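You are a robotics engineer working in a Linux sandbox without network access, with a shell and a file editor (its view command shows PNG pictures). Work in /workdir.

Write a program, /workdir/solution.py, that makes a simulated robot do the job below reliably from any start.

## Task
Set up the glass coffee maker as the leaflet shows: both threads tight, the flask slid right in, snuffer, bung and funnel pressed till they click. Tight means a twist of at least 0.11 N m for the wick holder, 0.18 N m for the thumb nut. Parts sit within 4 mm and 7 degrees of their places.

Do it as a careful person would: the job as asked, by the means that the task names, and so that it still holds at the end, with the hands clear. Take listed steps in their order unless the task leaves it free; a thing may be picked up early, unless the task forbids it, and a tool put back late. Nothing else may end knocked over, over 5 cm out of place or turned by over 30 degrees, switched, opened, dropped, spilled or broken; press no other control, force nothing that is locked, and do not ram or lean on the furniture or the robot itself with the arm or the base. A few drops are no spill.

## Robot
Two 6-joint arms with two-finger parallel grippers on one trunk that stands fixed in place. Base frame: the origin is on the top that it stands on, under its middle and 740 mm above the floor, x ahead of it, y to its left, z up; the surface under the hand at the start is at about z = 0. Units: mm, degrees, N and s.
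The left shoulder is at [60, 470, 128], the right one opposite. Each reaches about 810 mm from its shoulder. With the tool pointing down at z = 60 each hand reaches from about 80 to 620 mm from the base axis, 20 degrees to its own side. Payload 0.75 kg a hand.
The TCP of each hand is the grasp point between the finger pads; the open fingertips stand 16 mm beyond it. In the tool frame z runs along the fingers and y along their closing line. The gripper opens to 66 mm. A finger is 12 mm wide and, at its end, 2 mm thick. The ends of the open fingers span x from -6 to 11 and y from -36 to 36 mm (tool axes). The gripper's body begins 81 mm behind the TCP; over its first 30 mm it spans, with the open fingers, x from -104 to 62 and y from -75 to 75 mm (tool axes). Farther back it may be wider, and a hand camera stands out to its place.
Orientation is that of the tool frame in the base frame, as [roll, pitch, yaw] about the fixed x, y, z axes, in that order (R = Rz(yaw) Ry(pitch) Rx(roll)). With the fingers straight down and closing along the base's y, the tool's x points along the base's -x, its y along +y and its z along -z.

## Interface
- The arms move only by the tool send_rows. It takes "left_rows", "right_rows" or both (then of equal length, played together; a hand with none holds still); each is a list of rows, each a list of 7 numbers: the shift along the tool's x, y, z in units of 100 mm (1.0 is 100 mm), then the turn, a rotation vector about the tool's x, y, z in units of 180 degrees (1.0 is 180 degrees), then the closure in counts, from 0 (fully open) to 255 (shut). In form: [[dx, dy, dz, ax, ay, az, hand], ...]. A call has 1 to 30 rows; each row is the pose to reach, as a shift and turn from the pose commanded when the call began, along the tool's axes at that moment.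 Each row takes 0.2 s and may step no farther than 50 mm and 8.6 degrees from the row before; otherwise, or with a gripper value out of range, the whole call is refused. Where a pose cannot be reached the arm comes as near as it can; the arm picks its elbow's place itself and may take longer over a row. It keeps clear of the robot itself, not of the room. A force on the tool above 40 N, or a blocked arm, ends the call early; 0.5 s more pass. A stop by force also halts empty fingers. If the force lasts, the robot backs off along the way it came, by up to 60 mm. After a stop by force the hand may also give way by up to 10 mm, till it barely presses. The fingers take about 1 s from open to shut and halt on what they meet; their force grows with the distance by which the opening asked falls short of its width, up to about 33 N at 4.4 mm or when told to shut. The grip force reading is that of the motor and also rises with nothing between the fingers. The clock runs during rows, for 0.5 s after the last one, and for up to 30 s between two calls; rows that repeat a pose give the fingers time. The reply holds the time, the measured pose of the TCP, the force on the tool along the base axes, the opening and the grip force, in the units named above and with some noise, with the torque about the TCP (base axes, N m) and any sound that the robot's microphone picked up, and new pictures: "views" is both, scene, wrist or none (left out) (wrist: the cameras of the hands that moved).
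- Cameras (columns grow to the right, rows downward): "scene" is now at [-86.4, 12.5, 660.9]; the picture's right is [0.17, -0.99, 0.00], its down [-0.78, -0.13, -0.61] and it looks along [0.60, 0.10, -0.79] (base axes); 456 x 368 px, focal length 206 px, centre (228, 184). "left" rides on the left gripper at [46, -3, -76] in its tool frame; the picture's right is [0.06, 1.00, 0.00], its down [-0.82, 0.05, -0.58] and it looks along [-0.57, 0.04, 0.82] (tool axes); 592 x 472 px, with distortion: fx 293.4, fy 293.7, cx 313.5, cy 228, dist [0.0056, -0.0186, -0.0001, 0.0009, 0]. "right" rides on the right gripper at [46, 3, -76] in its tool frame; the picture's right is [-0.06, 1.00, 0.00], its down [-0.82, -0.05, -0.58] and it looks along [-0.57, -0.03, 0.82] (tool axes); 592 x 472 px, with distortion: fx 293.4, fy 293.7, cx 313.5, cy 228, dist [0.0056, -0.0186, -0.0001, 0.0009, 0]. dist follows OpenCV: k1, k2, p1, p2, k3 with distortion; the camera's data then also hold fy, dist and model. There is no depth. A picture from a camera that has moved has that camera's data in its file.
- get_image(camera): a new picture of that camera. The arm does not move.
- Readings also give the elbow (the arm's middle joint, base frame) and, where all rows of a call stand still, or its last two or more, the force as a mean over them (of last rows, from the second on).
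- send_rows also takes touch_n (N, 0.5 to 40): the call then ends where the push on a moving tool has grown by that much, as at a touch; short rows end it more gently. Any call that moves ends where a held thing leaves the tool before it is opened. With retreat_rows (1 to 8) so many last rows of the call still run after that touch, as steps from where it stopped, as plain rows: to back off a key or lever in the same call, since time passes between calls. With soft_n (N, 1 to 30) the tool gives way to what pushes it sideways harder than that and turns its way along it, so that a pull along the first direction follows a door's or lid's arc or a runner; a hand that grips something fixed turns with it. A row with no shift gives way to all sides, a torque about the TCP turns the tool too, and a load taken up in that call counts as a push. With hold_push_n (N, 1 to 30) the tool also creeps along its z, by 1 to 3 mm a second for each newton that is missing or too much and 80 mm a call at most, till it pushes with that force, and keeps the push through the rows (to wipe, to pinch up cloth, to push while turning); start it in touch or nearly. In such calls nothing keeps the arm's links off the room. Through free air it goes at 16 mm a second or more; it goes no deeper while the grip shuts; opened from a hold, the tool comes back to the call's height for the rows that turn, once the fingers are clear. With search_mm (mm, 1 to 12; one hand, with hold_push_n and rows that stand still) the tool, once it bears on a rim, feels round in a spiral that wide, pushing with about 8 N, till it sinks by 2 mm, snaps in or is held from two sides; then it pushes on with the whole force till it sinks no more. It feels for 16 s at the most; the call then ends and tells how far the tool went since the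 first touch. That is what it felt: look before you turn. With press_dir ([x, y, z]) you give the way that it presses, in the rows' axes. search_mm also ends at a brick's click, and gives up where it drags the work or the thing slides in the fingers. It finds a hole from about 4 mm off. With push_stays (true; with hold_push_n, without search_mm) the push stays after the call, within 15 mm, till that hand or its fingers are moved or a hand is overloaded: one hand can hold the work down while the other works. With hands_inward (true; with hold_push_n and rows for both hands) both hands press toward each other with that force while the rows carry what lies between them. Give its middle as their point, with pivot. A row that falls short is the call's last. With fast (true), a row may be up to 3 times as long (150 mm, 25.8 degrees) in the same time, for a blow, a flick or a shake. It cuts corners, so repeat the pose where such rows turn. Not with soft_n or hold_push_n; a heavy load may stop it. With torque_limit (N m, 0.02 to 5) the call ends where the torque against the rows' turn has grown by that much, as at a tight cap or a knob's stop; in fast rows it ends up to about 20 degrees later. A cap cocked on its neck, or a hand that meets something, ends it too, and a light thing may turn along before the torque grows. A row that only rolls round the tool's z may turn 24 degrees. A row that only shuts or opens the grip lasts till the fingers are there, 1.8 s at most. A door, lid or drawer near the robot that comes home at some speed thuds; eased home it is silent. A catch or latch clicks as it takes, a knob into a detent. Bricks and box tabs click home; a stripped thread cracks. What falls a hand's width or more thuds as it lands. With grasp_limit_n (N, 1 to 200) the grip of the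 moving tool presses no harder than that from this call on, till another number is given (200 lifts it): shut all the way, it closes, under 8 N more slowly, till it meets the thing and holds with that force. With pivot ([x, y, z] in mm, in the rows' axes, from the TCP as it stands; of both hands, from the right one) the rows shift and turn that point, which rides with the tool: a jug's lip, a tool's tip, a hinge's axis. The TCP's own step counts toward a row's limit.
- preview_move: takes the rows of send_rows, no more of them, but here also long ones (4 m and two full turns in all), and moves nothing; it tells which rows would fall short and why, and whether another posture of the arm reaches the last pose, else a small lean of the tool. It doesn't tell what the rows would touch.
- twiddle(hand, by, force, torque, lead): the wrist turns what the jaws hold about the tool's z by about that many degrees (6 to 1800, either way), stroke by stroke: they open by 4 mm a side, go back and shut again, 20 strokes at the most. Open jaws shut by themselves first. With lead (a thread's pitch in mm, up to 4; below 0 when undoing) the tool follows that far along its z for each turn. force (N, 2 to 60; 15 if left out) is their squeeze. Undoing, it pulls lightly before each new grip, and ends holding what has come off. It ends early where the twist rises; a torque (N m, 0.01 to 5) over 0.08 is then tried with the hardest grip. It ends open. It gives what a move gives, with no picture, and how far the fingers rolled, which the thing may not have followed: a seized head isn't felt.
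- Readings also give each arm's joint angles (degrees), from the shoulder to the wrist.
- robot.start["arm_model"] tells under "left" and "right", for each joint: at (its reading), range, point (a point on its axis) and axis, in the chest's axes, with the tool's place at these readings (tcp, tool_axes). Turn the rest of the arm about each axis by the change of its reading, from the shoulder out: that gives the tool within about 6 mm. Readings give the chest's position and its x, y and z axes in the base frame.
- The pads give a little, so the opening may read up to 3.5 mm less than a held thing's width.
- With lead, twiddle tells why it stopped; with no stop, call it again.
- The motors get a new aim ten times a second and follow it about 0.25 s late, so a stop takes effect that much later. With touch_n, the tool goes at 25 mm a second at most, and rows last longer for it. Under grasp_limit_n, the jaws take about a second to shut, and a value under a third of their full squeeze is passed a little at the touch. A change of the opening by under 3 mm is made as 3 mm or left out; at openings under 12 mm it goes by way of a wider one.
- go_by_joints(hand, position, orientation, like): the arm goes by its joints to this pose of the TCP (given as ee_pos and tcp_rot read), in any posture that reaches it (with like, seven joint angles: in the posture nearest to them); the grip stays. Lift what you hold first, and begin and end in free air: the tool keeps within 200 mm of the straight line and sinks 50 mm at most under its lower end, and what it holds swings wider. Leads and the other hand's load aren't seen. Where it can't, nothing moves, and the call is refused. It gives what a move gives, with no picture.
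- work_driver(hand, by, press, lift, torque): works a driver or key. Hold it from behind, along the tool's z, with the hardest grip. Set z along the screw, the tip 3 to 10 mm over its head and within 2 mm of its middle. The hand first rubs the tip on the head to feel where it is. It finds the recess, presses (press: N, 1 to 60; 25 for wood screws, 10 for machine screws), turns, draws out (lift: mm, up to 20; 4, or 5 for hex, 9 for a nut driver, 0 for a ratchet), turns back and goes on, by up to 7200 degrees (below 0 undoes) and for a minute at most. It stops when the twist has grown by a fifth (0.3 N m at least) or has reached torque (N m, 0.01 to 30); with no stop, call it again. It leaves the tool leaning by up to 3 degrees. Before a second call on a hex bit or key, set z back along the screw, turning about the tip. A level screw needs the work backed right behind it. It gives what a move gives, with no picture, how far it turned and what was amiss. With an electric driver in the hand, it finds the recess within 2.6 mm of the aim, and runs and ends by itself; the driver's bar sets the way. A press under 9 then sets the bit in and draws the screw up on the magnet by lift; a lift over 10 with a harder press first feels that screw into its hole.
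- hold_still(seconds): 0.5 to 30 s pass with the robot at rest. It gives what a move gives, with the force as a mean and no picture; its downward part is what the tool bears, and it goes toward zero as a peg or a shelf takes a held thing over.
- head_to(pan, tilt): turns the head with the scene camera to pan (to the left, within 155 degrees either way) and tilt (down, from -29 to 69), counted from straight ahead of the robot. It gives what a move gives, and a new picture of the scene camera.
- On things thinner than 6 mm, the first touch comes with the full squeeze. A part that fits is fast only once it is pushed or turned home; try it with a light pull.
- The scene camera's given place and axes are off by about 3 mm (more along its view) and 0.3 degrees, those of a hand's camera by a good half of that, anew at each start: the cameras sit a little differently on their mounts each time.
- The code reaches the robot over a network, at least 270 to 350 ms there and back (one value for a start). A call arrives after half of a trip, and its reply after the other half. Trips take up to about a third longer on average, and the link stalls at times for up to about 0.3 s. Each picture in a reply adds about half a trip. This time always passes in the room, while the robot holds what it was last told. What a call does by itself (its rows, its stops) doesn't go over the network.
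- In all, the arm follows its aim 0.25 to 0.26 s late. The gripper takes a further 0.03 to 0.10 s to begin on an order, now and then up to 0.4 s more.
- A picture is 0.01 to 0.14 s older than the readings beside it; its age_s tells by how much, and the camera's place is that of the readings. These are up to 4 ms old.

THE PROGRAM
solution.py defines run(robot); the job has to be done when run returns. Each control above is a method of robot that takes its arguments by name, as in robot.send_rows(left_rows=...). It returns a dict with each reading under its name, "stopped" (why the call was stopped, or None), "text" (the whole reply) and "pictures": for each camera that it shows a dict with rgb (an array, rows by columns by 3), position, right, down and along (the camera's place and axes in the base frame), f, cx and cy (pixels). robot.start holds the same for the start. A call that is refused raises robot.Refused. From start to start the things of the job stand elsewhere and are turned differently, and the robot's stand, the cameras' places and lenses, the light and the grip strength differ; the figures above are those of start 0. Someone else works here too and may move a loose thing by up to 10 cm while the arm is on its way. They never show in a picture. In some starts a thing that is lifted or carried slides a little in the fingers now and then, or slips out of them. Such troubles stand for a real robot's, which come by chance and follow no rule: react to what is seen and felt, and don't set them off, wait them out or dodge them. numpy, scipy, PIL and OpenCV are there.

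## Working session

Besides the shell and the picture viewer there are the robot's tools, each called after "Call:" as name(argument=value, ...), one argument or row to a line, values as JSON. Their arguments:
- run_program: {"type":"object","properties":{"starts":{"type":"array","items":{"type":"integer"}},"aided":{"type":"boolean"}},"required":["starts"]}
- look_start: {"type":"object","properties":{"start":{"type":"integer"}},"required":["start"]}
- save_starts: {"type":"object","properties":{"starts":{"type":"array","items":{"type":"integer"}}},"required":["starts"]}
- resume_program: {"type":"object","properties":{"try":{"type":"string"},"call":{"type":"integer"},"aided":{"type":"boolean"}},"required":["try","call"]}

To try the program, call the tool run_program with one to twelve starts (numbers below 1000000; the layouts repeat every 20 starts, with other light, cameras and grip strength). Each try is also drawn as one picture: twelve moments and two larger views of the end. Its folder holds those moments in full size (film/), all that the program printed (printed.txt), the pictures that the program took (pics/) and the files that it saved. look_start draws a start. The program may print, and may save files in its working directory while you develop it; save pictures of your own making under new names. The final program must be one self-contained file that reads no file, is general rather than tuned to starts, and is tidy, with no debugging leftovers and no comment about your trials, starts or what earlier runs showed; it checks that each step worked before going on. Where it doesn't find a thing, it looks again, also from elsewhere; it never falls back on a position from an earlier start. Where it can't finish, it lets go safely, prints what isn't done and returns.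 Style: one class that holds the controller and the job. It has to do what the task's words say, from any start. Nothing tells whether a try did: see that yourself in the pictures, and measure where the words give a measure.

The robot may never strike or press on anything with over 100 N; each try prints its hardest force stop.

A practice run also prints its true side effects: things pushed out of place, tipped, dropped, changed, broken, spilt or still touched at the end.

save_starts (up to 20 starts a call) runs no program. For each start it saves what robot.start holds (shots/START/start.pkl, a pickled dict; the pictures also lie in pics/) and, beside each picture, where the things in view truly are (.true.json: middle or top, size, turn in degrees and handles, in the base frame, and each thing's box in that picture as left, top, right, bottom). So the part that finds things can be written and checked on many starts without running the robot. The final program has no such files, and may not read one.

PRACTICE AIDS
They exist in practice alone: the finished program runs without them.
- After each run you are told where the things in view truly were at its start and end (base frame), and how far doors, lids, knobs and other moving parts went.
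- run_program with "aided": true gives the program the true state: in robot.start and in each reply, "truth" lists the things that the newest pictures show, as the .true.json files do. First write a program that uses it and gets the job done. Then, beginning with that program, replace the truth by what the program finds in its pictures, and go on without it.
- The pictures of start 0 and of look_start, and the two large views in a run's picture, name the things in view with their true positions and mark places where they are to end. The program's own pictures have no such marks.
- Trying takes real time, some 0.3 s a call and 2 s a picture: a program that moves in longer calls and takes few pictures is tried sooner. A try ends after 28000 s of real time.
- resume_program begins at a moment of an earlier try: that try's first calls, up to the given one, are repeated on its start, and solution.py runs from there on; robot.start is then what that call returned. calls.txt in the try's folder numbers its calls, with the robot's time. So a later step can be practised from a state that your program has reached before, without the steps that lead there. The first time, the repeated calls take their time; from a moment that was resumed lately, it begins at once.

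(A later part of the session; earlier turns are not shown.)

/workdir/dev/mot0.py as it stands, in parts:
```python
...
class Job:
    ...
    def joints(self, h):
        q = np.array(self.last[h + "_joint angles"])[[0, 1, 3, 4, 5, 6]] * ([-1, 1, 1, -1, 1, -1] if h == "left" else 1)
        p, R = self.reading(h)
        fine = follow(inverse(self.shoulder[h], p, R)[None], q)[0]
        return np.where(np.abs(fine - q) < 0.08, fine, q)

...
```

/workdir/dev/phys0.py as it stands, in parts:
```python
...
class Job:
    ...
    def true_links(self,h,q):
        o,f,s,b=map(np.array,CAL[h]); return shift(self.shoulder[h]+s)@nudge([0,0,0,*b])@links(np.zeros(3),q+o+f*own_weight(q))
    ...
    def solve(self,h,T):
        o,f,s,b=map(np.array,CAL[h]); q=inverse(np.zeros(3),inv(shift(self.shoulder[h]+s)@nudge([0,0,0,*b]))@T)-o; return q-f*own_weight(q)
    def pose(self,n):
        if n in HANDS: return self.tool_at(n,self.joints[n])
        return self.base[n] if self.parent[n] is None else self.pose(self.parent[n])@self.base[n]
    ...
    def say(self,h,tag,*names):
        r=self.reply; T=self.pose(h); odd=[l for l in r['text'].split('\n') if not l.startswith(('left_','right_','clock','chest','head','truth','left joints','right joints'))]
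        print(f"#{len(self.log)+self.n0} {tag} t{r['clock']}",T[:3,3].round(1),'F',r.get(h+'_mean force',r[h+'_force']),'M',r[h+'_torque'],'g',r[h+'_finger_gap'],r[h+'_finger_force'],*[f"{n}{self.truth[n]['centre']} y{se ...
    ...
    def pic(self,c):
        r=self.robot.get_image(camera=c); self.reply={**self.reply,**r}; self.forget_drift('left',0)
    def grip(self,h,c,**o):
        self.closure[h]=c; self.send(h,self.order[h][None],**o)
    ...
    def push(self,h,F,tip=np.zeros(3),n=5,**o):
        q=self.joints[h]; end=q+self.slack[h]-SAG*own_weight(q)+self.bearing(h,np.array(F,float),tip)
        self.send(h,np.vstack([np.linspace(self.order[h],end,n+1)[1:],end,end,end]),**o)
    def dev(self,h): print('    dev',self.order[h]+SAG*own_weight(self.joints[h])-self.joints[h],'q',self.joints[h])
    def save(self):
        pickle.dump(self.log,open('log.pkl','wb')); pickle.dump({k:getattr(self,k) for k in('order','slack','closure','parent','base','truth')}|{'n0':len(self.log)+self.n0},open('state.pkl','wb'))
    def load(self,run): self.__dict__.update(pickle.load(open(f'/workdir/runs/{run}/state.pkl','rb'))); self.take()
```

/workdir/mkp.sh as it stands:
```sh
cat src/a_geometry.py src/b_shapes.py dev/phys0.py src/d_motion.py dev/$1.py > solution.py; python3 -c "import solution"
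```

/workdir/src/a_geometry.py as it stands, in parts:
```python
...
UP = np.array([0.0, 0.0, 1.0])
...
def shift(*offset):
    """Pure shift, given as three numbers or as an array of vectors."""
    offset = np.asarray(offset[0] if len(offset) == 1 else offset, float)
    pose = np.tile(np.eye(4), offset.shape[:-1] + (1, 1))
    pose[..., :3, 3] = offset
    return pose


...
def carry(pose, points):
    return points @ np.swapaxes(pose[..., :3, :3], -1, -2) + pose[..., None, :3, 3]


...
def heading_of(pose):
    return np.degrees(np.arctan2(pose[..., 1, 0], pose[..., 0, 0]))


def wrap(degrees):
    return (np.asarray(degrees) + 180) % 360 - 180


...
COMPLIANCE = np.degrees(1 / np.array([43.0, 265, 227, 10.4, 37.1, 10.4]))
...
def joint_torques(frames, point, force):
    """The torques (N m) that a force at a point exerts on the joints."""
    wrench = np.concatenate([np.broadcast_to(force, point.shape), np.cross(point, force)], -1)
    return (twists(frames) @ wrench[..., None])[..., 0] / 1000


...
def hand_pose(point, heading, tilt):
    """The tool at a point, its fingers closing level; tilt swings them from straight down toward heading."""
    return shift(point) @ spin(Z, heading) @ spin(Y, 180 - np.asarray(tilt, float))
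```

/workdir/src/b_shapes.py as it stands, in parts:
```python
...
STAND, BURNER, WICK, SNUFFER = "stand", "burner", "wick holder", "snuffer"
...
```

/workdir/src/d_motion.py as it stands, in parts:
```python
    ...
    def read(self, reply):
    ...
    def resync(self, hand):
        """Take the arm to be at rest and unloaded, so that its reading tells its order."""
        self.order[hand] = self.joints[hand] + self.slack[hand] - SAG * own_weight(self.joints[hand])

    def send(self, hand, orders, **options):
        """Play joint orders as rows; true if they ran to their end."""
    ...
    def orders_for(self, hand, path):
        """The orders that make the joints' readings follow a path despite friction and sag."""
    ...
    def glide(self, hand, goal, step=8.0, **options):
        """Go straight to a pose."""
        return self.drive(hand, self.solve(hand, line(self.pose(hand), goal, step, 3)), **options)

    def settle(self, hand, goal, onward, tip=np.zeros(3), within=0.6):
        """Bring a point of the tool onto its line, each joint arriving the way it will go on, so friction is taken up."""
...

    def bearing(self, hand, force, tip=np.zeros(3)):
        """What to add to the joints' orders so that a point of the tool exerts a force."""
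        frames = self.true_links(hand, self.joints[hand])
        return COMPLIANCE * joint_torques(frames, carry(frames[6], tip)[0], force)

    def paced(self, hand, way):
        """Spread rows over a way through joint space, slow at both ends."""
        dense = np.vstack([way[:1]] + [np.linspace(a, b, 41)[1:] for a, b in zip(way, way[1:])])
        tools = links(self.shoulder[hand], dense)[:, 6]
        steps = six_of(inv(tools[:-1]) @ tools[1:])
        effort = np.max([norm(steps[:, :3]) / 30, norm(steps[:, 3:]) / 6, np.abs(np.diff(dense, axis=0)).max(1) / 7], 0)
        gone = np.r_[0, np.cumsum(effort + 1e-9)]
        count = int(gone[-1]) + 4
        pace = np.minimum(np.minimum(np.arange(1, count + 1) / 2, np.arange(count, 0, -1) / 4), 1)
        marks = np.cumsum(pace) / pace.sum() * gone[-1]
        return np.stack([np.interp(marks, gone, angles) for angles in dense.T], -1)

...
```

Call:
run_program(
  starts=[1],
  aided=true,
)

```text
start 1: the program ran to its end; ended at 142 s after 63 calls; force stops 0; side effects: coffee wick is still touched; picture: runs/012_start1/film.png
truly, at the start (base frame, mm): coffee maker stand middle [221.0, -12.0, 104.0], turned 94.0 degrees; spirit burner middle [297.0, -221.0, 18.0], turned 106.0 degrees; flask bracket middle [101.0, -177.0, 10.0], turned 104.0 degrees; coffee flask middle [233.0, 204.0, 63.0], turned 69.0 degrees; filter rod middle [100.0, 288.0, 75.0], turned 57.0 degrees; funnel lid middle [243.0, 323.0, 17.0], turned 119.0 degrees; wick holder middle [354.0, 8.0, 14.0], turned 67.0 degrees; snuffer cap middle [257.0, -321.0, 9.0], turned 61.0 degrees; thumb nut middle [168.0, -379.0, 12.0], turned 70.0 degrees; rubber bung middle [351.0, 95.0, 12.0], turned 110.0 degrees; glass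 funnel middle [56.0, 221.0, 127.0], turned 57.0 degrees; funnel holder middle [70.0, 248.0, 65.0], turned 57.0 degrees
truly, at the end (base frame, mm): coffee maker stand middle [221.0, -13.0, 104.0], turned 93.0 degrees; spirit burner middle [220.0, 3.0, 24.0], turned 127.0 degrees; flask bracket middle [101.0, -177.0, 10.0], turned 104.0 degrees; coffee flask middle [233.0, 204.0, 63.0], turned 69.0 degrees; filter rod middle [100.0, 288.0, 75.0], turned 57.0 degrees; funnel lid middle [243.0, 323.0, 17.0], turned 119.0 degrees; wick holder middle [220.0, 3.0, 50.0], turned 54.0 degrees; snuffer cap middle [257.0, -321.0, 9.0], turned 61.0 degrees; thumb nut middle [168.0, -379.0, 12.0], turned 70.0 degrees; rubber bung middle [351.0, 95.0, 12.0], turned 110.0 degrees; glass funnel middle [56.0, 221.0, 127.0], turned 57.0 degrees; funnel holder middle [70.0, 248.0, 65.0], turned 57.0 degrees; leaflet middle [-205.0, 25.0, 133.0], turned 96.0 degrees
  4.03 66.39  1.99]
#27 push10 t64.1 [218.1   3.7  31.6] F [-1.25, -1.54, 11.19] M [0.17, -0.14, -0.06] g 50.6 32.2
    dev [-0.33  1.56  1.22 -0.1  -0.19 -0.09] q [70.49 33.58 78.21  4.04 66.53  1.88]
#28 push20 t66.5 [218.1   3.6  31.5] F [-0.8, 0.06, 20.0] M [0.08, -0.15, -0.04] g 50.6 31.9
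    dev [-0.31  2.71  1.79 -0.24 -0.03 -0.01] q [70.44 33.57 78.25  4.15 66.5   1.69]
#29 push30 t69.0 [218.1   3.4  30.6] F [0.61, 4.11, 29.72] M [-0.09, -0.11, 0.03] g 50.6 31.9
    dev [-0.35  3.74  2.42 -0.23  0.1  -0.08] q [70.43 33.61 78.37  4.16 66.35  1.57]
#30 push3 t71.4 [218.1   2.9  30.9] F [-1.35, -1.92, 4.08] M [0.18, -0.03, -0.06] g 50.6 31.6
    dev [-0.37  0.91  0.63  0.03 -0.2  -0.17] q [70.45 33.57 78.38  4.05 66.5   1.54]
#32 open t75.1 [218.2   2.8  30.9] F [-0.55, 0.41, 1.47] M [-0.03, 0.05, -0.04] g 65.6 0.1 burner[220.0, 2.0, 24.0] y126.0 t0 stand[221.0, -13.0, 104.0] y94.0 t0
#33 up t77.7 [219.9   3.   77.4] F [-0.1, -0.6, -3.5] M [0.06, -0.02, 0.03] g 65.6 0.0 burner[220.0, 2.0, 24.0] y126.0 t0 stand[221.0, -13.0, 104.0] y94.0 t0
  best 60.0 23.6 [57. 48. 54.  4. 76. -1.]
#41 at wick holder t97.0 [311.3  68.7  21.3] F [4.5, 6.7, 2.0] M [0.0, 0.03, 0.0] g 50.6 0.0 wick holder[311.0, 67.0, 14.0] y63.0 t0 the right forearm leant on something, up to 9 N
#42 shut t98.4 [310.3  67.4  23.1] F [0.98, -0.98, 2.91] M [0.07, 0.02, 0.02] g 29.8 31.8 wick holder[313.0, 67.0, 14.0] y64.0 t0 the right forearm leant on something, up to 8 N
#43 lifted t101.5 [305.1  60.4  90.6] F [-0.5, -2.6, -0.1] M [0.04, -0.03, 0.0] g 29.8 31.9 wick holder[306.0, 57.0, 79.0] y64.0 t0 the right forearm leant on something, up to 10 N
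   expected [305.55  61.12  67.45]
  best 50.0 88.9 [70. 32. 76.  4. 70. 22.]
#50 servo t115.6 [220.7   3.   65.2] F [-0.6, -2.3, -0.6] M [0.04, -0.01, 0.06] g 29.8 31.6 wick holder[223.0, 2.0, 56.0] y54.0 t0 taken
#56 servo t126.3 [218.3   3.8  64.4] F [0.6, 1.3, 1.7] M [0.0, 0.04, -0.01] g 29.8 31.9 wick holder[221.0, 2.0, 55.0] y54.0 t0 taken
#62 down t139.5 [217.2   4.4  58.6] F [0.44, -0.66, 6.17] M [-0.08, 0.03, 0.05] g 29.8 31.9 wick holder[220.0, 3.0, 50.0] y54.0 t1 burner[220.0, 2.0, 24.0] y127.0 t1
    dev [ 0.26  0.6   0.86  0.06 -0.56  0.12] q [70.71 31.88 75.76  3.75 70.76 22.23]
#63 down t141.9 [217.4   4.5  58.1] F [-0.66, -0.59, 12.44] M [-0.17, -0.07, -0.02] g 29.8 31.9 wick holder[220.0, 3.0, 50.0] y54.0 t0 burner[220.0, 3.0, 24.0] y127.0 t0
    dev [-0.37  1.06  1.16  0.09 -1.12  0.01] q [70.69 31.79 75.99  3.78 70.41 21.97]
```

```bash
cd /workdir; head -c 2500 $(ls -d runs/* | tail -1)/printed.txt
```

```text
  best 50.0 56.9 [ 45.   8. 121.   4.  49.  -3.]
#6 at burner t15.5 [ 297.4 -220.6   26. ] F [0.6, 0.5, 1.7] M [-0.04, 0.04, 0.01] g 66.0 0.1 burner[297.0, -221.0, 18.0] y106.0 t0
#7 shut t17.5 [ 296.4 -220.1   25.7] F [0.13, -0.17, 4.57] M [0.07, 0.11, -0.03] g 50.6 31.6 burner[297.0, -221.0, 18.0] y106.0 t0
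#8 lifted t20.5 [ 296.1 -221.7   94.1] F [-0.3, -0.5, -2.9] M [0.06, 0.0, 0.04] g 50.6 31.6 burner[297.0, -222.0, 85.0] y106.0 t0
   expected [ 295.85 -222.04   68.3 ]
  best 70.0 36.8 [70. 34. 78.  4. 66.  2.]
#14 servo t36.9 [220.2   3.5  42.6] F [-0.1, 0.2, 0.6] M [-0.05, 0.03, 0.04] g 50.6 31.7 burner[223.0, 3.0, 35.0] y126.0 t1 taken
#20 servo t47.7 [216.6   4.4  43.3] F [0.9, 1.4, 0.9] M [-0.01, 0.04, 0.07] g 50.6 31.8 burner[219.0, 4.0, 35.0] y126.0 t0 taken
#24 low t56.4 [216.6   3.8  41.9] F [0.1, 3.3, 1.1] M [-0.03, 0.08, -0.01] g 50.6 31.3 burner[219.0, 3.0, 34.0] y126.0 t0 stand[221.0, -12.0, 104.0] y94.0 t0
#25 down t59.0 [217.9   3.8  31.8] F [-1.01, -1.19, 4.8] M [0.08, 0.15, 0.01] g 50.6 31.4 burner[220.0, 3.0, 24.0] y126.0 t0 stand[221.0, -12.0, 104.0] y94.0 t0
    dev [-0.29  0.84  0.68 -0.1  -0.44 -0.3 ] q [70.56 33.5  78.31  3.92 66.39  2.19]
#26 push5 t61.6 [218.    3.8  31.7] F [0.02, 1.29, 8.37] M [0.05, 0.01, -0.04] g 50.6 32.1
    dev [-0.3   1.07  0.78 -0.18 -0.05 -0.  ] q [70.5  33.52 78.31  4.03 66.39  1.99]
#27 push10 t64.1 [218.1   3.7  31.6] F [-1.25, -1.54, 11.19] M [0.17, -0.14, -0.06] g 50.6 32.2
    dev [-0.33  1.56  1.22 -0.1  -0.19 -0.09] q [70.49 33.58 78.21  4.04 66.53  1.88]
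#28 push20 t66.5 [218.1   3.6  31.5] F [-0.8, 0.06, 20.0] M [0.08, -0.15, -0.04] g 50.6 31.9
    dev [-0.31  2.71  1.79 -0.24 -0.03 -0.01] q [70.44 33.57 78.25  4.15 66.5   1.69]
#29 push30 t69.0 [218.1   3.4  30.6] F [0.61, 4.11, 29.72] M [-0.09, -0.11, 0.03] g 50.6 31.9
    dev [-0.35  3.74  2.42 -0.23  0.1  -0.08] q [70.43 33.61 78.37  4.16 66.35  1.57]
#30 push3 t71.4 [218.1   2.9  30.9] F [-1.35, -1.92, 4.08] M [0.18, -0.03, -0.06] g 50.6 31.6
    dev [-0.37  0.91  0.63  0.03 -0.2  -0.17] q [70.45 33.57 78.38  4.05 66.5   1.54]
#32 open t75.1 [218.2   2.8  30.9] F [-0.55, 0.41, 1.47] M [-0.03, 0.05, -0.04] g 65.6 0.1 burner[220.0, 2.0, 24.0] y126.0 t0 stand[221.0, -13.0, 104.0] y94.0 t0
#33 up t77.7 [219.9   3.   77.4] F [-0.1, -0.6, -3.5] M [0.06, -0.02, 0.03] g 65.6 0.0 burner[220.0, 2.0, 24.0] y126.0 t0 stand[221.0, -13.0, 104.0] y94.0 t0
  best 60.0 23.6 [57. 48. 54.  4. 76. -1.]
#41 at wick holder t97.0 [311.3  68.7  21.3] F [4.5, 
```

```bash
cd /workdir; cat > dev/e3.py <<'E'

def run(robot):
    j=Job(robot); h='right'; j.load('012_start1')
    def roll(a,step=8,**o):
        n=int(abs(a)/step)+1; j.send(h,j.order[h]+np.outer(np.r_[np.arange(1,n+1)/n,1],[0,0,0,0,0,a]),**o)
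    try:
        j.push(h,[0,0,-6]); 
        roll(10,views='wrist'); j.say(h,'turn10',WICK,BURNER); j.dev(h)
        for k in range(7):
            j.push(h,[0,0,0],n=2); j.grip(h,int(255*(1-40/66)),views='wrist'); j.say(h,'open',WICK,BURNER)
            roll(-100,15); j.grip(h,255); j.say(h,'shut',WICK); j.push(h,[0,0,-6],n=2)
            roll(100,8,torque_limit=0.25,views='wrist'); j.say(h,'turn',WICK,BURNER,STAND); j.dev(h)
            if j.reply['stopped']: break
    finally: j.save()
E
sh mkp.sh e3
```

```text
(no output)
```

Call:
resume_program(
  try="012_start1",
  call=63,
  aided=true,
)

```text
start 1: the program ran to its end; ended at 196 s after 26 calls; force stops 0; side effects: coffee burner is still touched; coffee wick is still touched; picture: runs/013_start1/film.png
truly, at the start (base frame, mm): coffee maker stand middle [221.0, -12.0, 104.0], turned 94.0 degrees; spirit burner middle [297.0, -221.0, 18.0], turned 106.0 degrees; flask bracket middle [101.0, -177.0, 10.0], turned 104.0 degrees; coffee flask middle [233.0, 204.0, 63.0], turned 69.0 degrees; filter rod middle [100.0, 288.0, 75.0], turned 57.0 degrees; funnel lid middle [243.0, 323.0, 17.0], turned 119.0 degrees; wick holder middle [354.0, 8.0, 14.0], turned 67.0 degrees; snuffer cap middle [257.0, -321.0, 9.0], turned 61.0 degrees; thumb nut middle [168.0, -379.0, 12.0], turned 70.0 degrees; rubber bung middle [351.0, 95.0, 12.0], turned 110.0 degrees; glass funnel middle [56.0, 221.0, 127.0], turned 57.0 degrees; funnel holder middle [70.0, 248.0, 65.0], turned 57.0 degrees
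truly, at the end (base frame, mm): coffee maker stand middle [221.0, -13.0, 104.0], turned 94.0 degrees; spirit burner middle [220.0, 2.0, 24.0], turned 115.0 degrees; flask bracket middle [101.0, -177.0, 10.0], turned 104.0 degrees; coffee flask middle [233.0, 204.0, 63.0], turned 69.0 degrees; filter rod middle [100.0, 288.0, 75.0], turned 57.0 degrees; funnel lid middle [243.0, 323.0, 17.0], turned 119.0 degrees; wick holder middle [221.0, 2.0, 48.0], turned 75.0 degrees; snuffer cap middle [257.0, -321.0, 9.0], turned 61.0 degrees; thumb nut middle [168.0, -379.0, 12.0], turned 70.0 degrees; rubber bung middle [351.0, 95.0, 12.0], turned 110.0 degrees; glass funnel middle [56.0, 221.0, 127.0], turned 57.0 degrees; funnel holder middle [70.0, 248.0, 65.0], turned 57.0 degrees; leaflet middle [-205.0, 25.0, 133.0], turned 96.0 degrees
0.62  0.07  0.25  0.31] q [70.68 31.66 76.21  3.78 70.11 31.46]
#67 open t149.2 [218.4   3.5  57.9] F [0.6, 1.29, 2.54] M [0.05, 0.03, -0.04] g 39.8 0.0 wick holder[220.0, 3.0, 50.0] y45.0 t0 burner[220.0, 3.0, 24.0] y127.0 t0
#69 shut t153.1 [218.4   3.6  55.5] F [0.07, 1.35, 1.54] M [-0.02, 0.03, -0.02] g 29.8 31.8 wick holder[220.0, 2.0, 50.0] y45.0 t0
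#71 turn t158.7 [217.4   3.   54.6] F [-1.5, 0.2, 8.4] M [-0.04, -0.1, 0.07] g 29.8 32.1 wick holder[220.0, 2.0, 49.0] y-55.0 t0 burner[220.0, 2.0, 24.0] y126.0 t0 stand[221.0, -13.0, 104.0] y93.0 t0
    dev [-0.39  1.26  0.56  0.    0.11  0.43] q [70.62 31.78 76.72  3.84 69.76 30.86]
#73 open t162.0 [217.6   3.1  53.5] F [0.02, 1.42, 1.5] M [-0.05, 0.04, -0.04] g 39.8 0.1 wick holder[220.0, 2.0, 49.0] y-55.0 t0 burner[220.0, 2.0, 24.0] y126.0 t0
#75 shut t165.9 [218.    0.9  52.5] F [-1.47, -2.56, -0.04] M [0.08, -0.02, -0.06] g 29.8 31.6 wick holder[219.0, 0.0, 50.0] y-55.0 t2
#77 turn t171.3 [216.8   2.2  50.4] F [0.5, 3.0, 4.2] M [0.23, -0.04, 0.11] g 29.6 32.1 wick holder[220.0, 1.0, 49.0] y-154.0 t0 burner[220.0, 1.0, 24.0] y125.0 t0 stand[221.0, -13.0, 104.0] y93.0 t0
    dev [-0.37  1.07  0.66 -0.25  0.53  0.43] q [70.52 31.93 77.28  4.16 69.14 30.22]
#79 open t174.6 [217.2   2.2  49.1] F [0.27, 1.58, 1.51] M [-0.05, 0.05, -0.05] g 39.6 0.0 wick holder[220.0, 2.0, 49.0] y-154.0 t0 burner[220.0, 2.0, 24.0] y124.0 t0
#81 shut t178.4 [217.9   1.5  48.5] F [0.1, 0.55, 0.68] M [0.04, -0.02, -0.07] g 29.8 31.7 wick holder[219.0, 0.0, 49.0] y-155.0 t2
#83 turn t183.9 [217.3   2.2  46.9] F [-0.5, -0.2, 4.5] M [0.23, -0.08, 0.09] g 29.8 32.4 wick holder[220.0, 1.0, 48.0] y106.0 t0 burner[220.0, 1.0, 24.0] y124.0 t0 stand[221.0, -13.0, 104.0] y93.0 t0
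    dev [-0.37  1.21  0.48 -0.11  0.64  0.59] q [70.39 32.01 77.87  4.37 68.18 29.65]
#85 open t187.2 [218.2   1.4  46.8] F [-0.53, -0.07, 2.05] M [0.03, 0.01, -0.04] g 39.8 0.1 wick holder[220.0, 1.0, 48.0] y106.0 t0 burner[220.0, 1.0, 24.0] y124.0 t0
#87 shut t191.2 [219.8   1.5  45.8] F [0.66, 2.46, 4.3] M [0.03, -0.02, -0.08] g 29.4 31.8 wick holder[220.0, 2.0, 48.0] y107.0 t0
#89 turn t196.0 [219.4   1.3  45.9] F [0.7, -1.9, 2.8] M [-0.09, -0.09, -0.13] g 29.4 32.4 wick holder[221.0, 2.0, 48.0] y75.0 t0 burner[220.0, 2.0, 24.0] y115.0 t0 stand[221.0, -13.0, 104.0] y94.0 t0 stopped in row 5 (right hand): the torque grew by the amount asked; the commanded pose is now the measured one
    dev [0. 0. 0. 0. 0. 0.] q [ 70.18  31.97  78.15   4.22  67.86 -38.2 ]
```

```bash
cd /workdir; head -c 2500 $(ls -d runs/* | tail -1)/printed.txt
```

```text
#65 turn10 t146.0 [217.5   4.5  58.1] F [-0.1, 1.3, 10.1] M [-0.1, -0.08, 0.09] g 29.8 32.0 wick holder[220.0, 3.0, 50.0] y45.0 t0 burner[220.0, 3.0, 24.0] y127.0 t0
    dev [-0.34  1.31  0.62  0.07  0.25  0.31] q [70.68 31.66 76.21  3.78 70.11 31.46]
#67 open t149.2 [218.4   3.5  57.9] F [0.6, 1.29, 2.54] M [0.05, 0.03, -0.04] g 39.8 0.0 wick holder[220.0, 3.0, 50.0] y45.0 t0 burner[220.0, 3.0, 24.0] y127.0 t0
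#69 shut t153.1 [218.4   3.6  55.5] F [0.07, 1.35, 1.54] M [-0.02, 0.03, -0.02] g 29.8 31.8 wick holder[220.0, 2.0, 50.0] y45.0 t0
#71 turn t158.7 [217.4   3.   54.6] F [-1.5, 0.2, 8.4] M [-0.04, -0.1, 0.07] g 29.8 32.1 wick holder[220.0, 2.0, 49.0] y-55.0 t0 burner[220.0, 2.0, 24.0] y126.0 t0 stand[221.0, -13.0, 104.0] y93.0 t0
    dev [-0.39  1.26  0.56  0.    0.11  0.43] q [70.62 31.78 76.72  3.84 69.76 30.86]
#73 open t162.0 [217.6   3.1  53.5] F [0.02, 1.42, 1.5] M [-0.05, 0.04, -0.04] g 39.8 0.1 wick holder[220.0, 2.0, 49.0] y-55.0 t0 burner[220.0, 2.0, 24.0] y126.0 t0
#75 shut t165.9 [218.    0.9  52.5] F [-1.47, -2.56, -0.04] M [0.08, -0.02, -0.06] g 29.8 31.6 wick holder[219.0, 0.0, 50.0] y-55.0 t2
#77 turn t171.3 [216.8   2.2  50.4] F [0.5, 3.0, 4.2] M [0.23, -0.04, 0.11] g 29.6 32.1 wick holder[220.0, 1.0, 49.0] y-154.0 t0 burner[220.0, 1.0, 24.0] y125.0 t0 stand[221.0, -13.0, 104.0] y93.0 t0
    dev [-0.37  1.07  0.66 -0.25  0.53  0.43] q [70.52 31.93 77.28  4.16 69.14 30.22]
#79 open t174.6 [217.2   2.2  49.1] F [0.27, 1.58, 1.51] M [-0.05, 0.05, -0.05] g 39.6 0.0 wick holder[220.0, 2.0, 49.0] y-154.0 t0 burner[220.0, 2.0, 24.0] y124.0 t0
#81 shut t178.4 [217.9   1.5  48.5] F [0.1, 0.55, 0.68] M [0.04, -0.02, -0.07] g 29.8 31.7 wick holder[219.0, 0.0, 49.0] y-155.0 t2
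#83 turn t183.9 [217.3   2.2  46.9] F [-0.5, -0.2, 4.5] M [0.23, -0.08, 0.09] g 29.8 32.4 wick holder[220.0, 1.0, 48.0] y106.0 t0 burner[220.0, 1.0, 24.0] y124.0 t0 stand[221.0, -13.0, 104.0] y93.0 t0
    dev [-0.37  1.21  0.48 -0.11  0.64  0.59] q [70.39 32.01 77.87  4.37 68.18 29.65]
#85 open t187.2 [218.2   1.4  46.8] F [-0.53, -0.07, 2.05] M [0.03, 0.01, -0.04] g 39.8 0.1 wick holder[220.0, 1.0, 48.0] y106.0 t0 burner[220.0, 1.0, 24.0] y124.0 t0
#87 shut t191.2 [219.8   1.5  45.8] F [0.66, 2.46, 4.3] M [0.03, -0.02, -0.08] g 29.4 31.8 wick holder[220.0, 2.0, 48.0] y107.0 t0
#89 turn t196.0 [219.4   1.3  45.9] F [0.7, -1.9, 2.8] M [-0.09, -0.09, -0.13] g 29.4 32.4 wick holder[221.0, 2.0, 48.0] y75.0 t0 burner[220.0, 2.0, 24.0] y115.0 t0 stand[221.0, -13.0, 104.0] y94.0 
```

```bash
cd /workdir; python3 - <<'E'
s=open('dev/phys0.py').read()
s=s.replace("    def dev(self,h)","""    def roll(self,h,a,step=8,**o):
        n=int(abs(a)/step)+1; self.send(h,self.order[h]+np.outer(np.r_[np.arange(1,n+1)/n,1],[0,0,0,0,0,a]),**o)
    def dev(self,h)""")
open('dev/phys0.py','w').write(s)
E
cat > dev/e3.py <<'E'

def run(robot):
    j=Job(robot); h='right'; j.load('013_start1')
    try:
        j.grip(h,int(255*(1-42/66))); T=hand_pose([218,2.5,54],60,0); T=hand_pose([218,2.5,54],62,0)
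        j.glide(h,shift(0,0,3)@T); j.settle(h,T,-UP); j.grip(h,255,views='wrist'); j.say(h,'shut',WICK,BURNER)
        for F,n in ((3,4),(10,4),(20,4),(30,4)):
            j.push(h,[0,0,-F])
            for k in range(n):
                j.roll(h,1.7,views='wrist' if k==n-1 else 'none'); r=j.reply
                print(F,'dev5 %.2f'%(j.order[h][5]-j.joints[h][5]),'q5 %.1f'%j.joints[h][5],r['right_torque'],r['right_force'],[j.truth[n]['yaw'] for n in(WICK,BURNER,STAND)] if k==n-1 else '',[l for l in r['text'].split('\n')[17:] if not l.startswith(('chest','head','truth','right joints'))])
    finally: j.save()
E
sh mkp.sh e3
```

```text
(no output)
```

Call:
resume_program(
  try="013_start1",
  call=89,
  aided=true,
)

```text
start 1: the program ran to its end; ended at 238 s after 25 calls; force stops 0; side effects: coffee burner is still touched; coffee wick is still touched; picture: runs/014_start1/film.png
truly, at the start (base frame, mm): coffee maker stand middle [221.0, -12.0, 104.0], turned 94.0 degrees; spirit burner middle [297.0, -221.0, 18.0], turned 106.0 degrees; flask bracket middle [101.0, -177.0, 10.0], turned 104.0 degrees; coffee flask middle [233.0, 204.0, 63.0], turned 69.0 degrees; filter rod middle [100.0, 288.0, 75.0], turned 57.0 degrees; funnel lid middle [243.0, 323.0, 17.0], turned 119.0 degrees; wick holder middle [354.0, 8.0, 14.0], turned 67.0 degrees; snuffer cap middle [257.0, -321.0, 9.0], turned 61.0 degrees; thumb nut middle [168.0, -379.0, 12.0], turned 70.0 degrees; rubber bung middle [351.0, 95.0, 12.0], turned 110.0 degrees; glass funnel middle [56.0, 221.0, 127.0], turned 57.0 degrees; funnel holder middle [70.0, 248.0, 65.0], turned 57.0 degrees
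truly, at the end (base frame, mm): coffee maker stand middle [221.0, -13.0, 104.0], turned 94.0 degrees; spirit burner middle [220.0, 1.0, 24.0], turned 112.0 degrees; flask bracket middle [101.0, -177.0, 10.0], turned 104.0 degrees; coffee flask middle [233.0, 204.0, 63.0], turned 69.0 degrees; filter rod middle [100.0, 288.0, 75.0], turned 57.0 degrees; funnel lid middle [243.0, 323.0, 17.0], turned 119.0 degrees; wick holder middle [220.0, 1.0, 48.0], turned 49.0 degrees; snuffer cap middle [257.0, -321.0, 9.0], turned 61.0 degrees; thumb nut middle [168.0, -379.0, 12.0], turned 70.0 degrees; rubber bung middle [351.0, 95.0, 12.0], turned 110.0 degrees; glass funnel middle [56.0, 221.0, 127.0], turned 57.0 degrees; funnel holder middle [70.0, 248.0, 65.0], turned 57.0 degrees; leaflet middle [-205.0, 25.0, 133.0], turned 96.0 degrees
#94 shut t207.2 [218.4   2.4  54.8] F [0.12, 1.43, 4.16] M [-0.2, -0.12, -0.01] g 29.6 32.3 wick holder[221.0, 2.0, 48.0] y75.0 t0 burner[221.0, 2.0, 24.0] y115.0 t0
3 dev5 0.55 q5 11.4 [-0.07, -0.09, 0.05] [-0.4, -0.4, 7.5]  []
3 dev5 0.32 q5 13.4 [-0.05, -0.1, 0.07] [0.0, 1.0, 7.7]  []
3 dev5 0.41 q5 15.0 [-0.05, -0.09, 0.09] [-0.2, -0.2, 7.8]  []
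3 dev5 0.50 q5 16.6 [-0.05, -0.1, 0.07] [-0.6, -0.2, 7.8] [68.0, 114.0, 94.0] []
10 dev5 0.56 q5 17.9 [-0.07, -0.11, 0.1] [0.7, 0.8, 13.0]  []
10 dev5 0.44 q5 19.7 [-0.07, -0.08, 0.11] [-0.3, 1.1, 13.9]  []
10 dev5 0.45 q5 21.4 [-0.11, -0.13, 0.12] [-0.8, 0.5, 13.8]  []
10 dev5 0.54 q5 23.0 [-0.16, -0.08, 0.12] [1.0, 2.3, 15.3] [62.0, 114.0, 94.0] []
20 dev5 0.39 q5 24.5 [-0.08, -0.1, 0.1] [0.9, 2.9, 19.0]  []
20 dev5 0.49 q5 26.2 [0.02, -0.12, 0.1] [-0.9, -0.1, 18.7]  []
20 dev5 0.72 q5 27.6 [-0.03, -0.09, 0.11] [-0.1, 1.3, 19.2]  []
20 dev5 0.61 q5 29.4 [-0.11, -0.08, 0.13] [-0.4, 3.4, 19.5] [55.0, 113.0, 94.0] []
30 dev5 0.47 q5 30.9 [-0.14, -0.08, 0.15] [1.1, 5.3, 31.5]  []
30 dev5 0.67 q5 32.4 [-0.14, -0.1, 0.18] [1.1, 4.4, 29.7]  []
30 dev5 0.42 q5 34.3 [0.11, -0.07, 0.14] [-0.4, 1.6, 26.0]  []
30 dev5 0.82 q5 35.6 [-0.11, -0.09, 0.17] [1.6, 5.2, 30.0] [49.0, 112.0, 94.0] []
```

```bash
cd /workdir; python3 - <<'E'
s=open('src/d_motion.py').read()
a=s.index('    def bearing('); b=s.index('    def paced(')
s=s[:a]+'''    def bearing(self, hand, joints, force, tip=np.zeros(3)):
        """What to add to the joints' orders so that a point of the tool exerts a force."""
        frames = self.true_links(hand, joints)
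        return COMPLIANCE * joint_torques(frames, carry(frames[..., 6, :, :], tip)[..., 0, :], force)

'''+s[b:]
open('src/d_motion.py','w').write(s)
s=open('dev/phys0.py').read()
s=s.replace("self.bearing(h,np.array(F,float),tip)","self.bearing(h,q,np.array(F,float),tip)")
s=s.replace("    def dev(self,h)","""    def swing(self,h,c,h0,h1,tilt,F=0,step=6,**o):
        path=self.solve(h,hand_pose(np.array(c,float),np.r_[np.linspace(h0,h1,int(abs(h1-h0)/step)+2),h1],tilt))
        self.send(h,self.orders_for(h,path)+self.bearing(h,path,-F*UP),**o)
    def dev(self,h)""")
open('dev/phys0.py','w').write(s)
E
cat > dev/e3.py <<'E'

def run(robot):
    j=Job(robot); h='right'; j.load('014_start1'); c=[218.4,2.4,54.5]; t=-10
    try:
        j.push(h,[0,0,0]); a=float(heading_of(j.pose(h)))+180; a=wrap(a)
        for k in range(8):
            j.grip(h,int(255*(1-42/66)))
            if k==0: j.glide(h,hand_pose(np.array(c),a,t))
            j.swing(h,c,a,150,t,step=8); j.resync(h); j.settle(h,hand_pose(np.array(c),150,t),-UP,within=1); j.grip(h,255); j.say(h,'shut'); j.push(h,[0,0,-15],n=2)
            j.swing(h,c,150,40,t,15,5,torque_limit=0.15,views='wrist'); j.say(h,'turn',WICK,BURNER,STAND); j.dev(h); a=40; c[2]-=.3
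            if j.reply['stopped']: break
            j.push(h,[0,0,0],n=2)
        j.push(h,[0,0,-15]); F=15
        for k in range(24):
                if k==12: F=30; j.push(h,[0,0,-30])
                j.roll(h,1.2,views='wrist' if k%3==2 else 'none'); r=j.reply
                print(F,'dev5 %.2f'%(j.order[h][5]-j.joints[h][5]),'q5 %.1f'%j.joints[h][5],r['right_torque'][2],r['right_force'][2],[j.truth[n]['yaw'] for n in(WICK,BURNER,STAND)] if k%3==2 else '',*[l for l in r['text'].split('\n')[17:] if not l.startswith(('chest','head','truth','right joints'))])
    finally: j.save()
E
sh mkp.sh e3
```

```text
(no output)
```

Call:
resume_program(
  try="014_start1",
  call=114,
  aided=true,
)

```text
start 1: the program crashed; ended at 262 s after 11 calls; force stops 0; side effects: none; picture: runs/015_start1/film.png
truly, at the start (base frame, mm): coffee maker stand middle [221.0, -12.0, 104.0], turned 94.0 degrees; spirit burner middle [297.0, -221.0, 18.0], turned 106.0 degrees; flask bracket middle [101.0, -177.0, 10.0], turned 104.0 degrees; coffee flask middle [233.0, 204.0, 63.0], turned 69.0 degrees; filter rod middle [100.0, 288.0, 75.0], turned 57.0 degrees; funnel lid middle [243.0, 323.0, 17.0], turned 119.0 degrees; wick holder middle [354.0, 8.0, 14.0], turned 67.0 degrees; snuffer cap middle [257.0, -321.0, 9.0], turned 61.0 degrees; thumb nut middle [168.0, -379.0, 12.0], turned 70.0 degrees; rubber bung middle [351.0, 95.0, 12.0], turned 110.0 degrees; glass funnel middle [56.0, 221.0, 127.0], turned 57.0 degrees; funnel holder middle [70.0, 248.0, 65.0], turned 57.0 degrees
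truly, at the end (base frame, mm): coffee maker stand middle [221.0, -13.0, 104.0], turned 94.0 degrees; spirit burner middle [220.0, 1.0, 24.0], turned 112.0 degrees; flask bracket middle [101.0, -177.0, 10.0], turned 104.0 degrees; coffee flask middle [233.0, 204.0, 63.0], turned 69.0 degrees; filter rod middle [100.0, 288.0, 75.0], turned 57.0 degrees; funnel lid middle [243.0, 323.0, 17.0], turned 119.0 degrees; wick holder middle [220.0, 1.0, 47.0], turned -60.0 degrees; snuffer cap middle [257.0, -321.0, 9.0], turned 61.0 degrees; thumb nut middle [168.0, -379.0, 12.0], turned 70.0 degrees; rubber bung middle [351.0, 95.0, 12.0], turned 110.0 degrees; glass funnel middle [56.0, 221.0, 127.0], turned 57.0 degrees; funnel holder middle [70.0, 248.0, 65.0], turned 57.0 degrees; leaflet middle [-205.0, 25.0, 133.0], turned 96.0 degrees
#120 shut t250.8 [218.3   0.8  55.7] F [-0.76, -0.69, 1.77] M [-0.12, 0.04, 0.05] g 29.6 31.8
#122 turn t258.5 [217.3   2.6  52.4] F [-0.5, 4.7, 11.5] M [-0.06, 0.11, 0.09] g 29.6 32.1 wick holder[220.0, 2.0, 47.0] y-60.0 t0 burner[220.0, 2.0, 24.0] y112.0 t0 stand[221.0, -13.0, 104.0] y94.0 t0
    dev [-0.98  0.86  1.39 -0.06 -0.65  0.13] q [69.12 38.5  65.85  7.56 82.81 29.25]
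Traceback (most recent call last):
  File "solution.py", line 552, in run
    j.swing(h,c,a,150,t,step=8); j.resync(h); j.settle(h,hand_pose(np.array(c),150,t),-UP,within=1); j.grip(h,255); j.say(h,'shut'); j.push(h,[0,0,-15],n=2)
    ~~~~~~~^^^^^^^^^^^^^^^^^^^^
  File "solution.py", line 362, in swing
    self.send(h,self.orders_for(h,path)+self.bearing(h,path,-F*UP),**o)
    ~~~~~~~~~^^^^^^^^^^^^^^^^^^^^^^^^^^^^^^^^^^^^^^^^^^^^^^^^^^^^^^^^^^
  File "solution.py", line 397, in send
    reply = self.call("send_rows", **{hand + "_rows": rows}, **options)
  File "solution.py", line 372, in call
    self.read(getattr(self.robot, control)(**arguments))
              ~~~~~~~~~~~~~~~~~~~~~~~~~~~~^^^^^^^^^^^^^
Refused: row 2 steps farther than a row can; nothing moved
```

```bash
cd /workdir; head -c 2500 $(ls -d runs/* | tail -1)/printed.txt
```

```text
#120 shut t250.8 [218.3   0.8  55.7] F [-0.76, -0.69, 1.77] M [-0.12, 0.04, 0.05] g 29.6 31.8
#122 turn t258.5 [217.3   2.6  52.4] F [-0.5, 4.7, 11.5] M [-0.06, 0.11, 0.09] g 29.6 32.1 wick holder[220.0, 2.0, 47.0] y-60.0 t0 burner[220.0, 2.0, 24.0] y112.0 t0 stand[221.0, -13.0, 104.0] y94.0 t0
    dev [-0.98  0.86  1.39 -0.06 -0.65  0.13] q [69.12 38.5  65.85  7.56 82.81 29.25]
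Traceback (most recent call last):
  File "solution.py", line 552, in run
    j.swing(h,c,a,150,t,step=8); j.resync(h); j.settle(h,hand_pose(np.array(c),150,t),-UP,within=1); j.grip(h,255); j.say(h,'shut'); j.push(h,[0,0,-15],n=2)
    ~~~~~~~^^^^^^^^^^^^^^^^^^^^
  File "solution.py", line 362, in swing
    self.send(h,self.orders_for(h,path)+self.bearing(h,path,-F*UP),**o)
    ~~~~~~~~~^^^^^^^^^^^^^^^^^^^^^^^^^^^^^^^^^^^^^^^^^^^^^^^^^^^^^^^^^^
  File "solution.py", line 397, in send
    reply = self.call("send_rows", **{hand + "_rows": rows}, **options)
  File "solution.py", line 372, in call
    self.read(getattr(self.robot, control)(**arguments))
              ~~~~~~~~~~~~~~~~~~~~~~~~~~~~^^^^^^^^^^^^^
Refused: row 2 steps farther than a row can; nothing moved
```

```bash
cd /workdir; sed -i 's/j.swing(h,c,a,150,t,step=8)/j.swing(h,c,a,150,t,step=6.5)/; s/014_start1/015_start1/; s/j.push(h,\[0,0,0\]); a=float/a=float/' dev/e3.py; sh mkp.sh e3; tail -3 runs/015_start1/calls.txt
```

```text
122 258.5 s send_rows
123 260.5 s send_rows
124 261.7 s send_rows
```

Call:
resume_program(
  try="015_start1",
  call=124,
  aided=true,
)

```text
start 1: the program ran to its end; ended at 386 s after 60 calls; force stops 0; side effects: coffee stand is still touched; coffee wick is still touched; picture: runs/016_start1/film.png
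truly, at the start (base frame, mm): coffee maker stand middle [221.0, -12.0, 104.0], turned 94.0 degrees; spirit burner middle [297.0, -221.0, 18.0], turned 106.0 degrees; flask bracket middle [101.0, -177.0, 10.0], turned 104.0 degrees; coffee flask middle [233.0, 204.0, 63.0], turned 69.0 degrees; filter rod middle [100.0, 288.0, 75.0], turned 57.0 degrees; funnel lid middle [243.0, 323.0, 17.0], turned 119.0 degrees; wick holder middle [354.0, 8.0, 14.0], turned 67.0 degrees; snuffer cap middle [257.0, -321.0, 9.0], turned 61.0 degrees; thumb nut middle [168.0, -379.0, 12.0], turned 70.0 degrees; rubber bung middle [351.0, 95.0, 12.0], turned 110.0 degrees; glass funnel middle [56.0, 221.0, 127.0], turned 57.0 degrees; funnel holder middle [70.0, 248.0, 65.0], turned 57.0 degrees
truly, at the end (base frame, mm): coffee maker stand middle [221.0, -16.0, 104.0], turned 86.0 degrees; spirit burner middle [223.0, 0.0, 24.0], turned 26.0 degrees; flask bracket middle [101.0, -177.0, 10.0], turned 104.0 degrees; coffee flask middle [233.0, 204.0, 63.0], turned 69.0 degrees; filter rod middle [100.0, 288.0, 75.0], turned 57.0 degrees; funnel lid middle [243.0, 323.0, 17.0], turned 119.0 degrees; wick holder middle [223.0, 0.0, 46.0], turned -47.0 degrees; snuffer cap middle [257.0, -321.0, 9.0], turned 61.0 degrees; thumb nut middle [168.0, -379.0, 12.0], turned 70.0 degrees; rubber bung middle [351.0, 95.0, 12.0], turned 110.0 degrees; glass funnel middle [56.0, 221.0, 127.0], turned 57.0 degrees; funnel holder middle [70.0, 248.0, 65.0], turned 57.0 degrees; leaflet middle [-205.0, 25.0, 133.0], turned 96.0 degrees
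.2   1.9  56.6] F [-0.91, -0.88, 2.33] M [0.06, 0.06, 0.04] g 29.6 32.2
#131 turn t279.9 [217.5   2.6  54. ] F [0.0, 4.3, 13.6] M [-0.18, 0.03, 0.08] g 29.6 31.9 wick holder[220.0, 2.0, 46.0] y-170.0 t0 burner[220.0, 2.0, 24.0] y111.0 t0 stand[221.0, -13.0, 104.0] y94.0 t0
    dev [-0.79  1.22  1.1  -0.5  -0.38  0.58] q [68.92 38.14 66.15  7.99 82.54 28.8 ]
#140 shut t299.3 [218.1   2.4  56.1] F [-0.54, 0.57, 3.15] M [-0.06, 0.06, 0.05] g 29.6 32.2
#142 turn t306.9 [217.3   2.6  53.4] F [-0.4, 4.4, 12.8] M [-0.1, 0.04, 0.13] g 29.6 32.4 wick holder[220.0, 2.0, 46.0] y79.0 t0 burner[220.0, 2.0, 24.0] y110.0 t0 stand[221.0, -13.0, 104.0] y94.0 t0
    dev [-0.85  1.26  0.96 -0.39 -0.22  0.33] q [68.98 38.11 66.32  7.89 82.34 29.05]
#148 shut t320.3 [218.9   0.9  53.8] F [-0.07, 0.49, 2.21] M [0.04, 0.04, 0.05] g 29.4 32.0
#150 turn t328.1 [210.7  -1.3  47.9] F [-1.8, -1.1, 10.7] M [-0.05, 0.1, 0.34] g 26.8 32.4 wick holder[219.0, 4.0, 46.0] y0.0 t1 burner[219.0, 3.0, 25.0] y73.0 t1 stand[221.0, -13.0, 104.0] y94.0 t0
    dev [-1.49  0.76  0.64 -0.2  -1.27  0.69] q [69.62 38.62 66.66  7.7  83.32 28.68]
#156 shut t341.8 [219.5   1.5  53.5] F [-0.14, 1.52, 3.49] M [-0.04, 0.1, 0.06] g 29.4 31.8
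#158 turn t349.6 [211.6  -3.   57.5] F [-0.5, 1.4, 2.6] M [0.06, -0.05, -0.04] g 0.0 25.0 wick holder[227.0, 12.0, 51.0] y-35.0 t17 burner[223.0, 7.0, 30.0] y38.0 t17 stand[221.0, -13.0, 104.0] y93.0 t0 stopped in row 24 (right hand): the held thing left the tool; the commanded pose is now the measured one
    dev [0. 0. 0. 0. 0. 0.] q [69.58 37.71 66.39  7.4  84.41 26.76]
15 dev5 0.33 q5 27.6 0.12 14.5 
15 dev5 0.44 q5 28.7 0.09 12.2 
15 dev5 0.57 q5 29.8 0.13 13.2 [-35.0, 38.0, 93.0]
15 dev5 0.50 q5 31.1 0.14 12.6 
15 dev5 0.31 q5 32.5 0.1 12.3 
15 dev5 0.50 q5 33.5 0.12 11.4 [-36.0, 37.0, 93.0]
15 dev5 0.55 q5 34.6 0.13 11.8 
15 dev5 0.35 q5 36.0 0.14 12.7 
15 dev5 0.51 q5 37.0 0.11 11.6 [-37.0, 36.0, 93.0]
15 dev5 0.25 q5 38.5 0.13 12.4 
15 dev5 0.57 q5 39.4 0.08 11.9 
15 dev5 0.47 q5 40.7 0.1 12.7 [-38.0, 35.0, 93.0]
30 dev5 0.36 q5 41.5 0.09 27.1 
30 dev5 0.53 q5 42.6 0.1 26.1 
30 dev5 0.43 q5 43.9 0.1 25.7 [-38.0, 34.0, 93.0]
30 dev5 0.93 q5 44.6 0.41 26.7 
30 dev5 2.05 q5 44.6 0.75 28.9 
30 dev5 2.76 q5 45.1 1.29 26.9 [-39.0, 34.0, 93.0]
30 dev5 3.44 q5 45.7 1.45 29.9 
30 dev5 3.51 q5 46.8 1.42 30.2 
30 dev5 2.80 q5 48.7 1.13 27.5 [-43.0, 30.0, 89.0]
30 dev5 3.06 q5 49.6 1.28 27.4 
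30 dev5 3.39 q5 50.5 1.38 28.9 
30 dev5 3.08 q5 52.0 1.36 29.0 [-47.0, 26.0, 86.0]
```

```bash
cd /workdir; head -c 1500 $(ls -d runs/* | tail -1)/printed.txt
```

```text
#129 shut t272.2 [218.2   1.9  56.6] F [-0.91, -0.88, 2.33] M [0.06, 0.06, 0.04] g 29.6 32.2
#131 turn t279.9 [217.5   2.6  54. ] F [0.0, 4.3, 13.6] M [-0.18, 0.03, 0.08] g 29.6 31.9 wick holder[220.0, 2.0, 46.0] y-170.0 t0 burner[220.0, 2.0, 24.0] y111.0 t0 stand[221.0, -13.0, 104.0] y94.0 t0
    dev [-0.79  1.22  1.1  -0.5  -0.38  0.58] q [68.92 38.14 66.15  7.99 82.54 28.8 ]
#140 shut t299.3 [218.1   2.4  56.1] F [-0.54, 0.57, 3.15] M [-0.06, 0.06, 0.05] g 29.6 32.2
#142 turn t306.9 [217.3   2.6  53.4] F [-0.4, 4.4, 12.8] M [-0.1, 0.04, 0.13] g 29.6 32.4 wick holder[220.0, 2.0, 46.0] y79.0 t0 burner[220.0, 2.0, 24.0] y110.0 t0 stand[221.0, -13.0, 104.0] y94.0 t0
    dev [-0.85  1.26  0.96 -0.39 -0.22  0.33] q [68.98 38.11 66.32  7.89 82.34 29.05]
#148 shut t320.3 [218.9   0.9  53.8] F [-0.07, 0.49, 2.21] M [0.04, 0.04, 0.05] g 29.4 32.0
#150 turn t328.1 [210.7  -1.3  47.9] F [-1.8, -1.1, 10.7] M [-0.05, 0.1, 0.34] g 26.8 32.4 wick holder[219.0, 4.0, 46.0] y0.0 t1 burner[219.0, 3.0, 25.0] y73.0 t1 stand[221.0, -13.0, 104.0] y94.0 t0
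    dev [-1.49  0.76  0.64 -0.2  -1.27  0.69] q [69.62 38.62 66.66  7.7  83.32 28.68]
#156 shut t341.8 [219.5   1.5  53.5] F [-0.14, 1.52, 3.49] M [-0.04, 0.1, 0.06] g 29.4 31.8
#158 turn t349.6 [211.6  -3.   57.5] F [-0.5, 1.4, 2.6] M [0.06, -0.05, -0.04] g 0.0 25.0 wick holder[227.0, 12.0, 51.0] y-35.0 t17 burner[223.0, 7.0, 30.0] y38.0 t17 stand[221.0, -13.0, 104.0] y93.0 t0 stopped in row 24 (right hand): the held thing left the tool; the co
```

```bash
cd /workdir; python3 - <<'E'
s=open('dev/phys0.py').read()
s=s.replace("h1],tilt))\n","h1],tilt)@shift(0,0,-8))\n").replace("self.bearing(h,path,-F*UP)","self.bearing(h,path,-F*UP,np.array([0,0,8.]))")
s=s.replace("    def dev(self,h)","""    def odd(self): return [l for l in self.reply['text'].split('\\n') if not l.startswith(('left_','right_','clock','chest','head','truth','left joints','right joints','taken'))]
    def dev(self,h)""")
open('dev/phys0.py','w').write(s)
E
cat > dev/e3.py <<'E'

def run(robot):
    j=Job(robot); h='right'; j.load('015_start1'); j.n0=142; c=np.array([218.4,2.4,43.]); t=-10; j.resync(h); j.closure[h]=255
    P=lambda a: hand_pose(c,a,t)@shift(0,0,-8)
    try:
        j.grip(h,int(255*(1-42/66)))
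        j.swing(h,c,40,130,t,step=6); j.resync(h); j.settle(h,P(130),-UP,within=.7); j.pic(h); j.grip(h,255,views='wrist'); j.say(h,'shut',WICK); j.push(h,[0,0,-25],np.array([0,0,8.]),n=3)
        a=130
        for k in range(30):
            j.swing(h,c,a,a-2.5,t,25,views='wrist' if k%2 else 'none'); a-=2.5; r=j.reply
            print('a %.1f d5 %.2f'%(a,j.order[h][5]-j.joints[h][5]),r['right_torque'][2],r['right_force'][2],r['right_finger_gap'],[j.truth[n]['yaw'] for n in(WICK,BURNER,STAND)] if k%2 else '',*j.odd())
        j.say(h,'end',WICK,BURNER)
    finally: j.save()
E
sh mkp.sh e3
```

```text
(no output)
```

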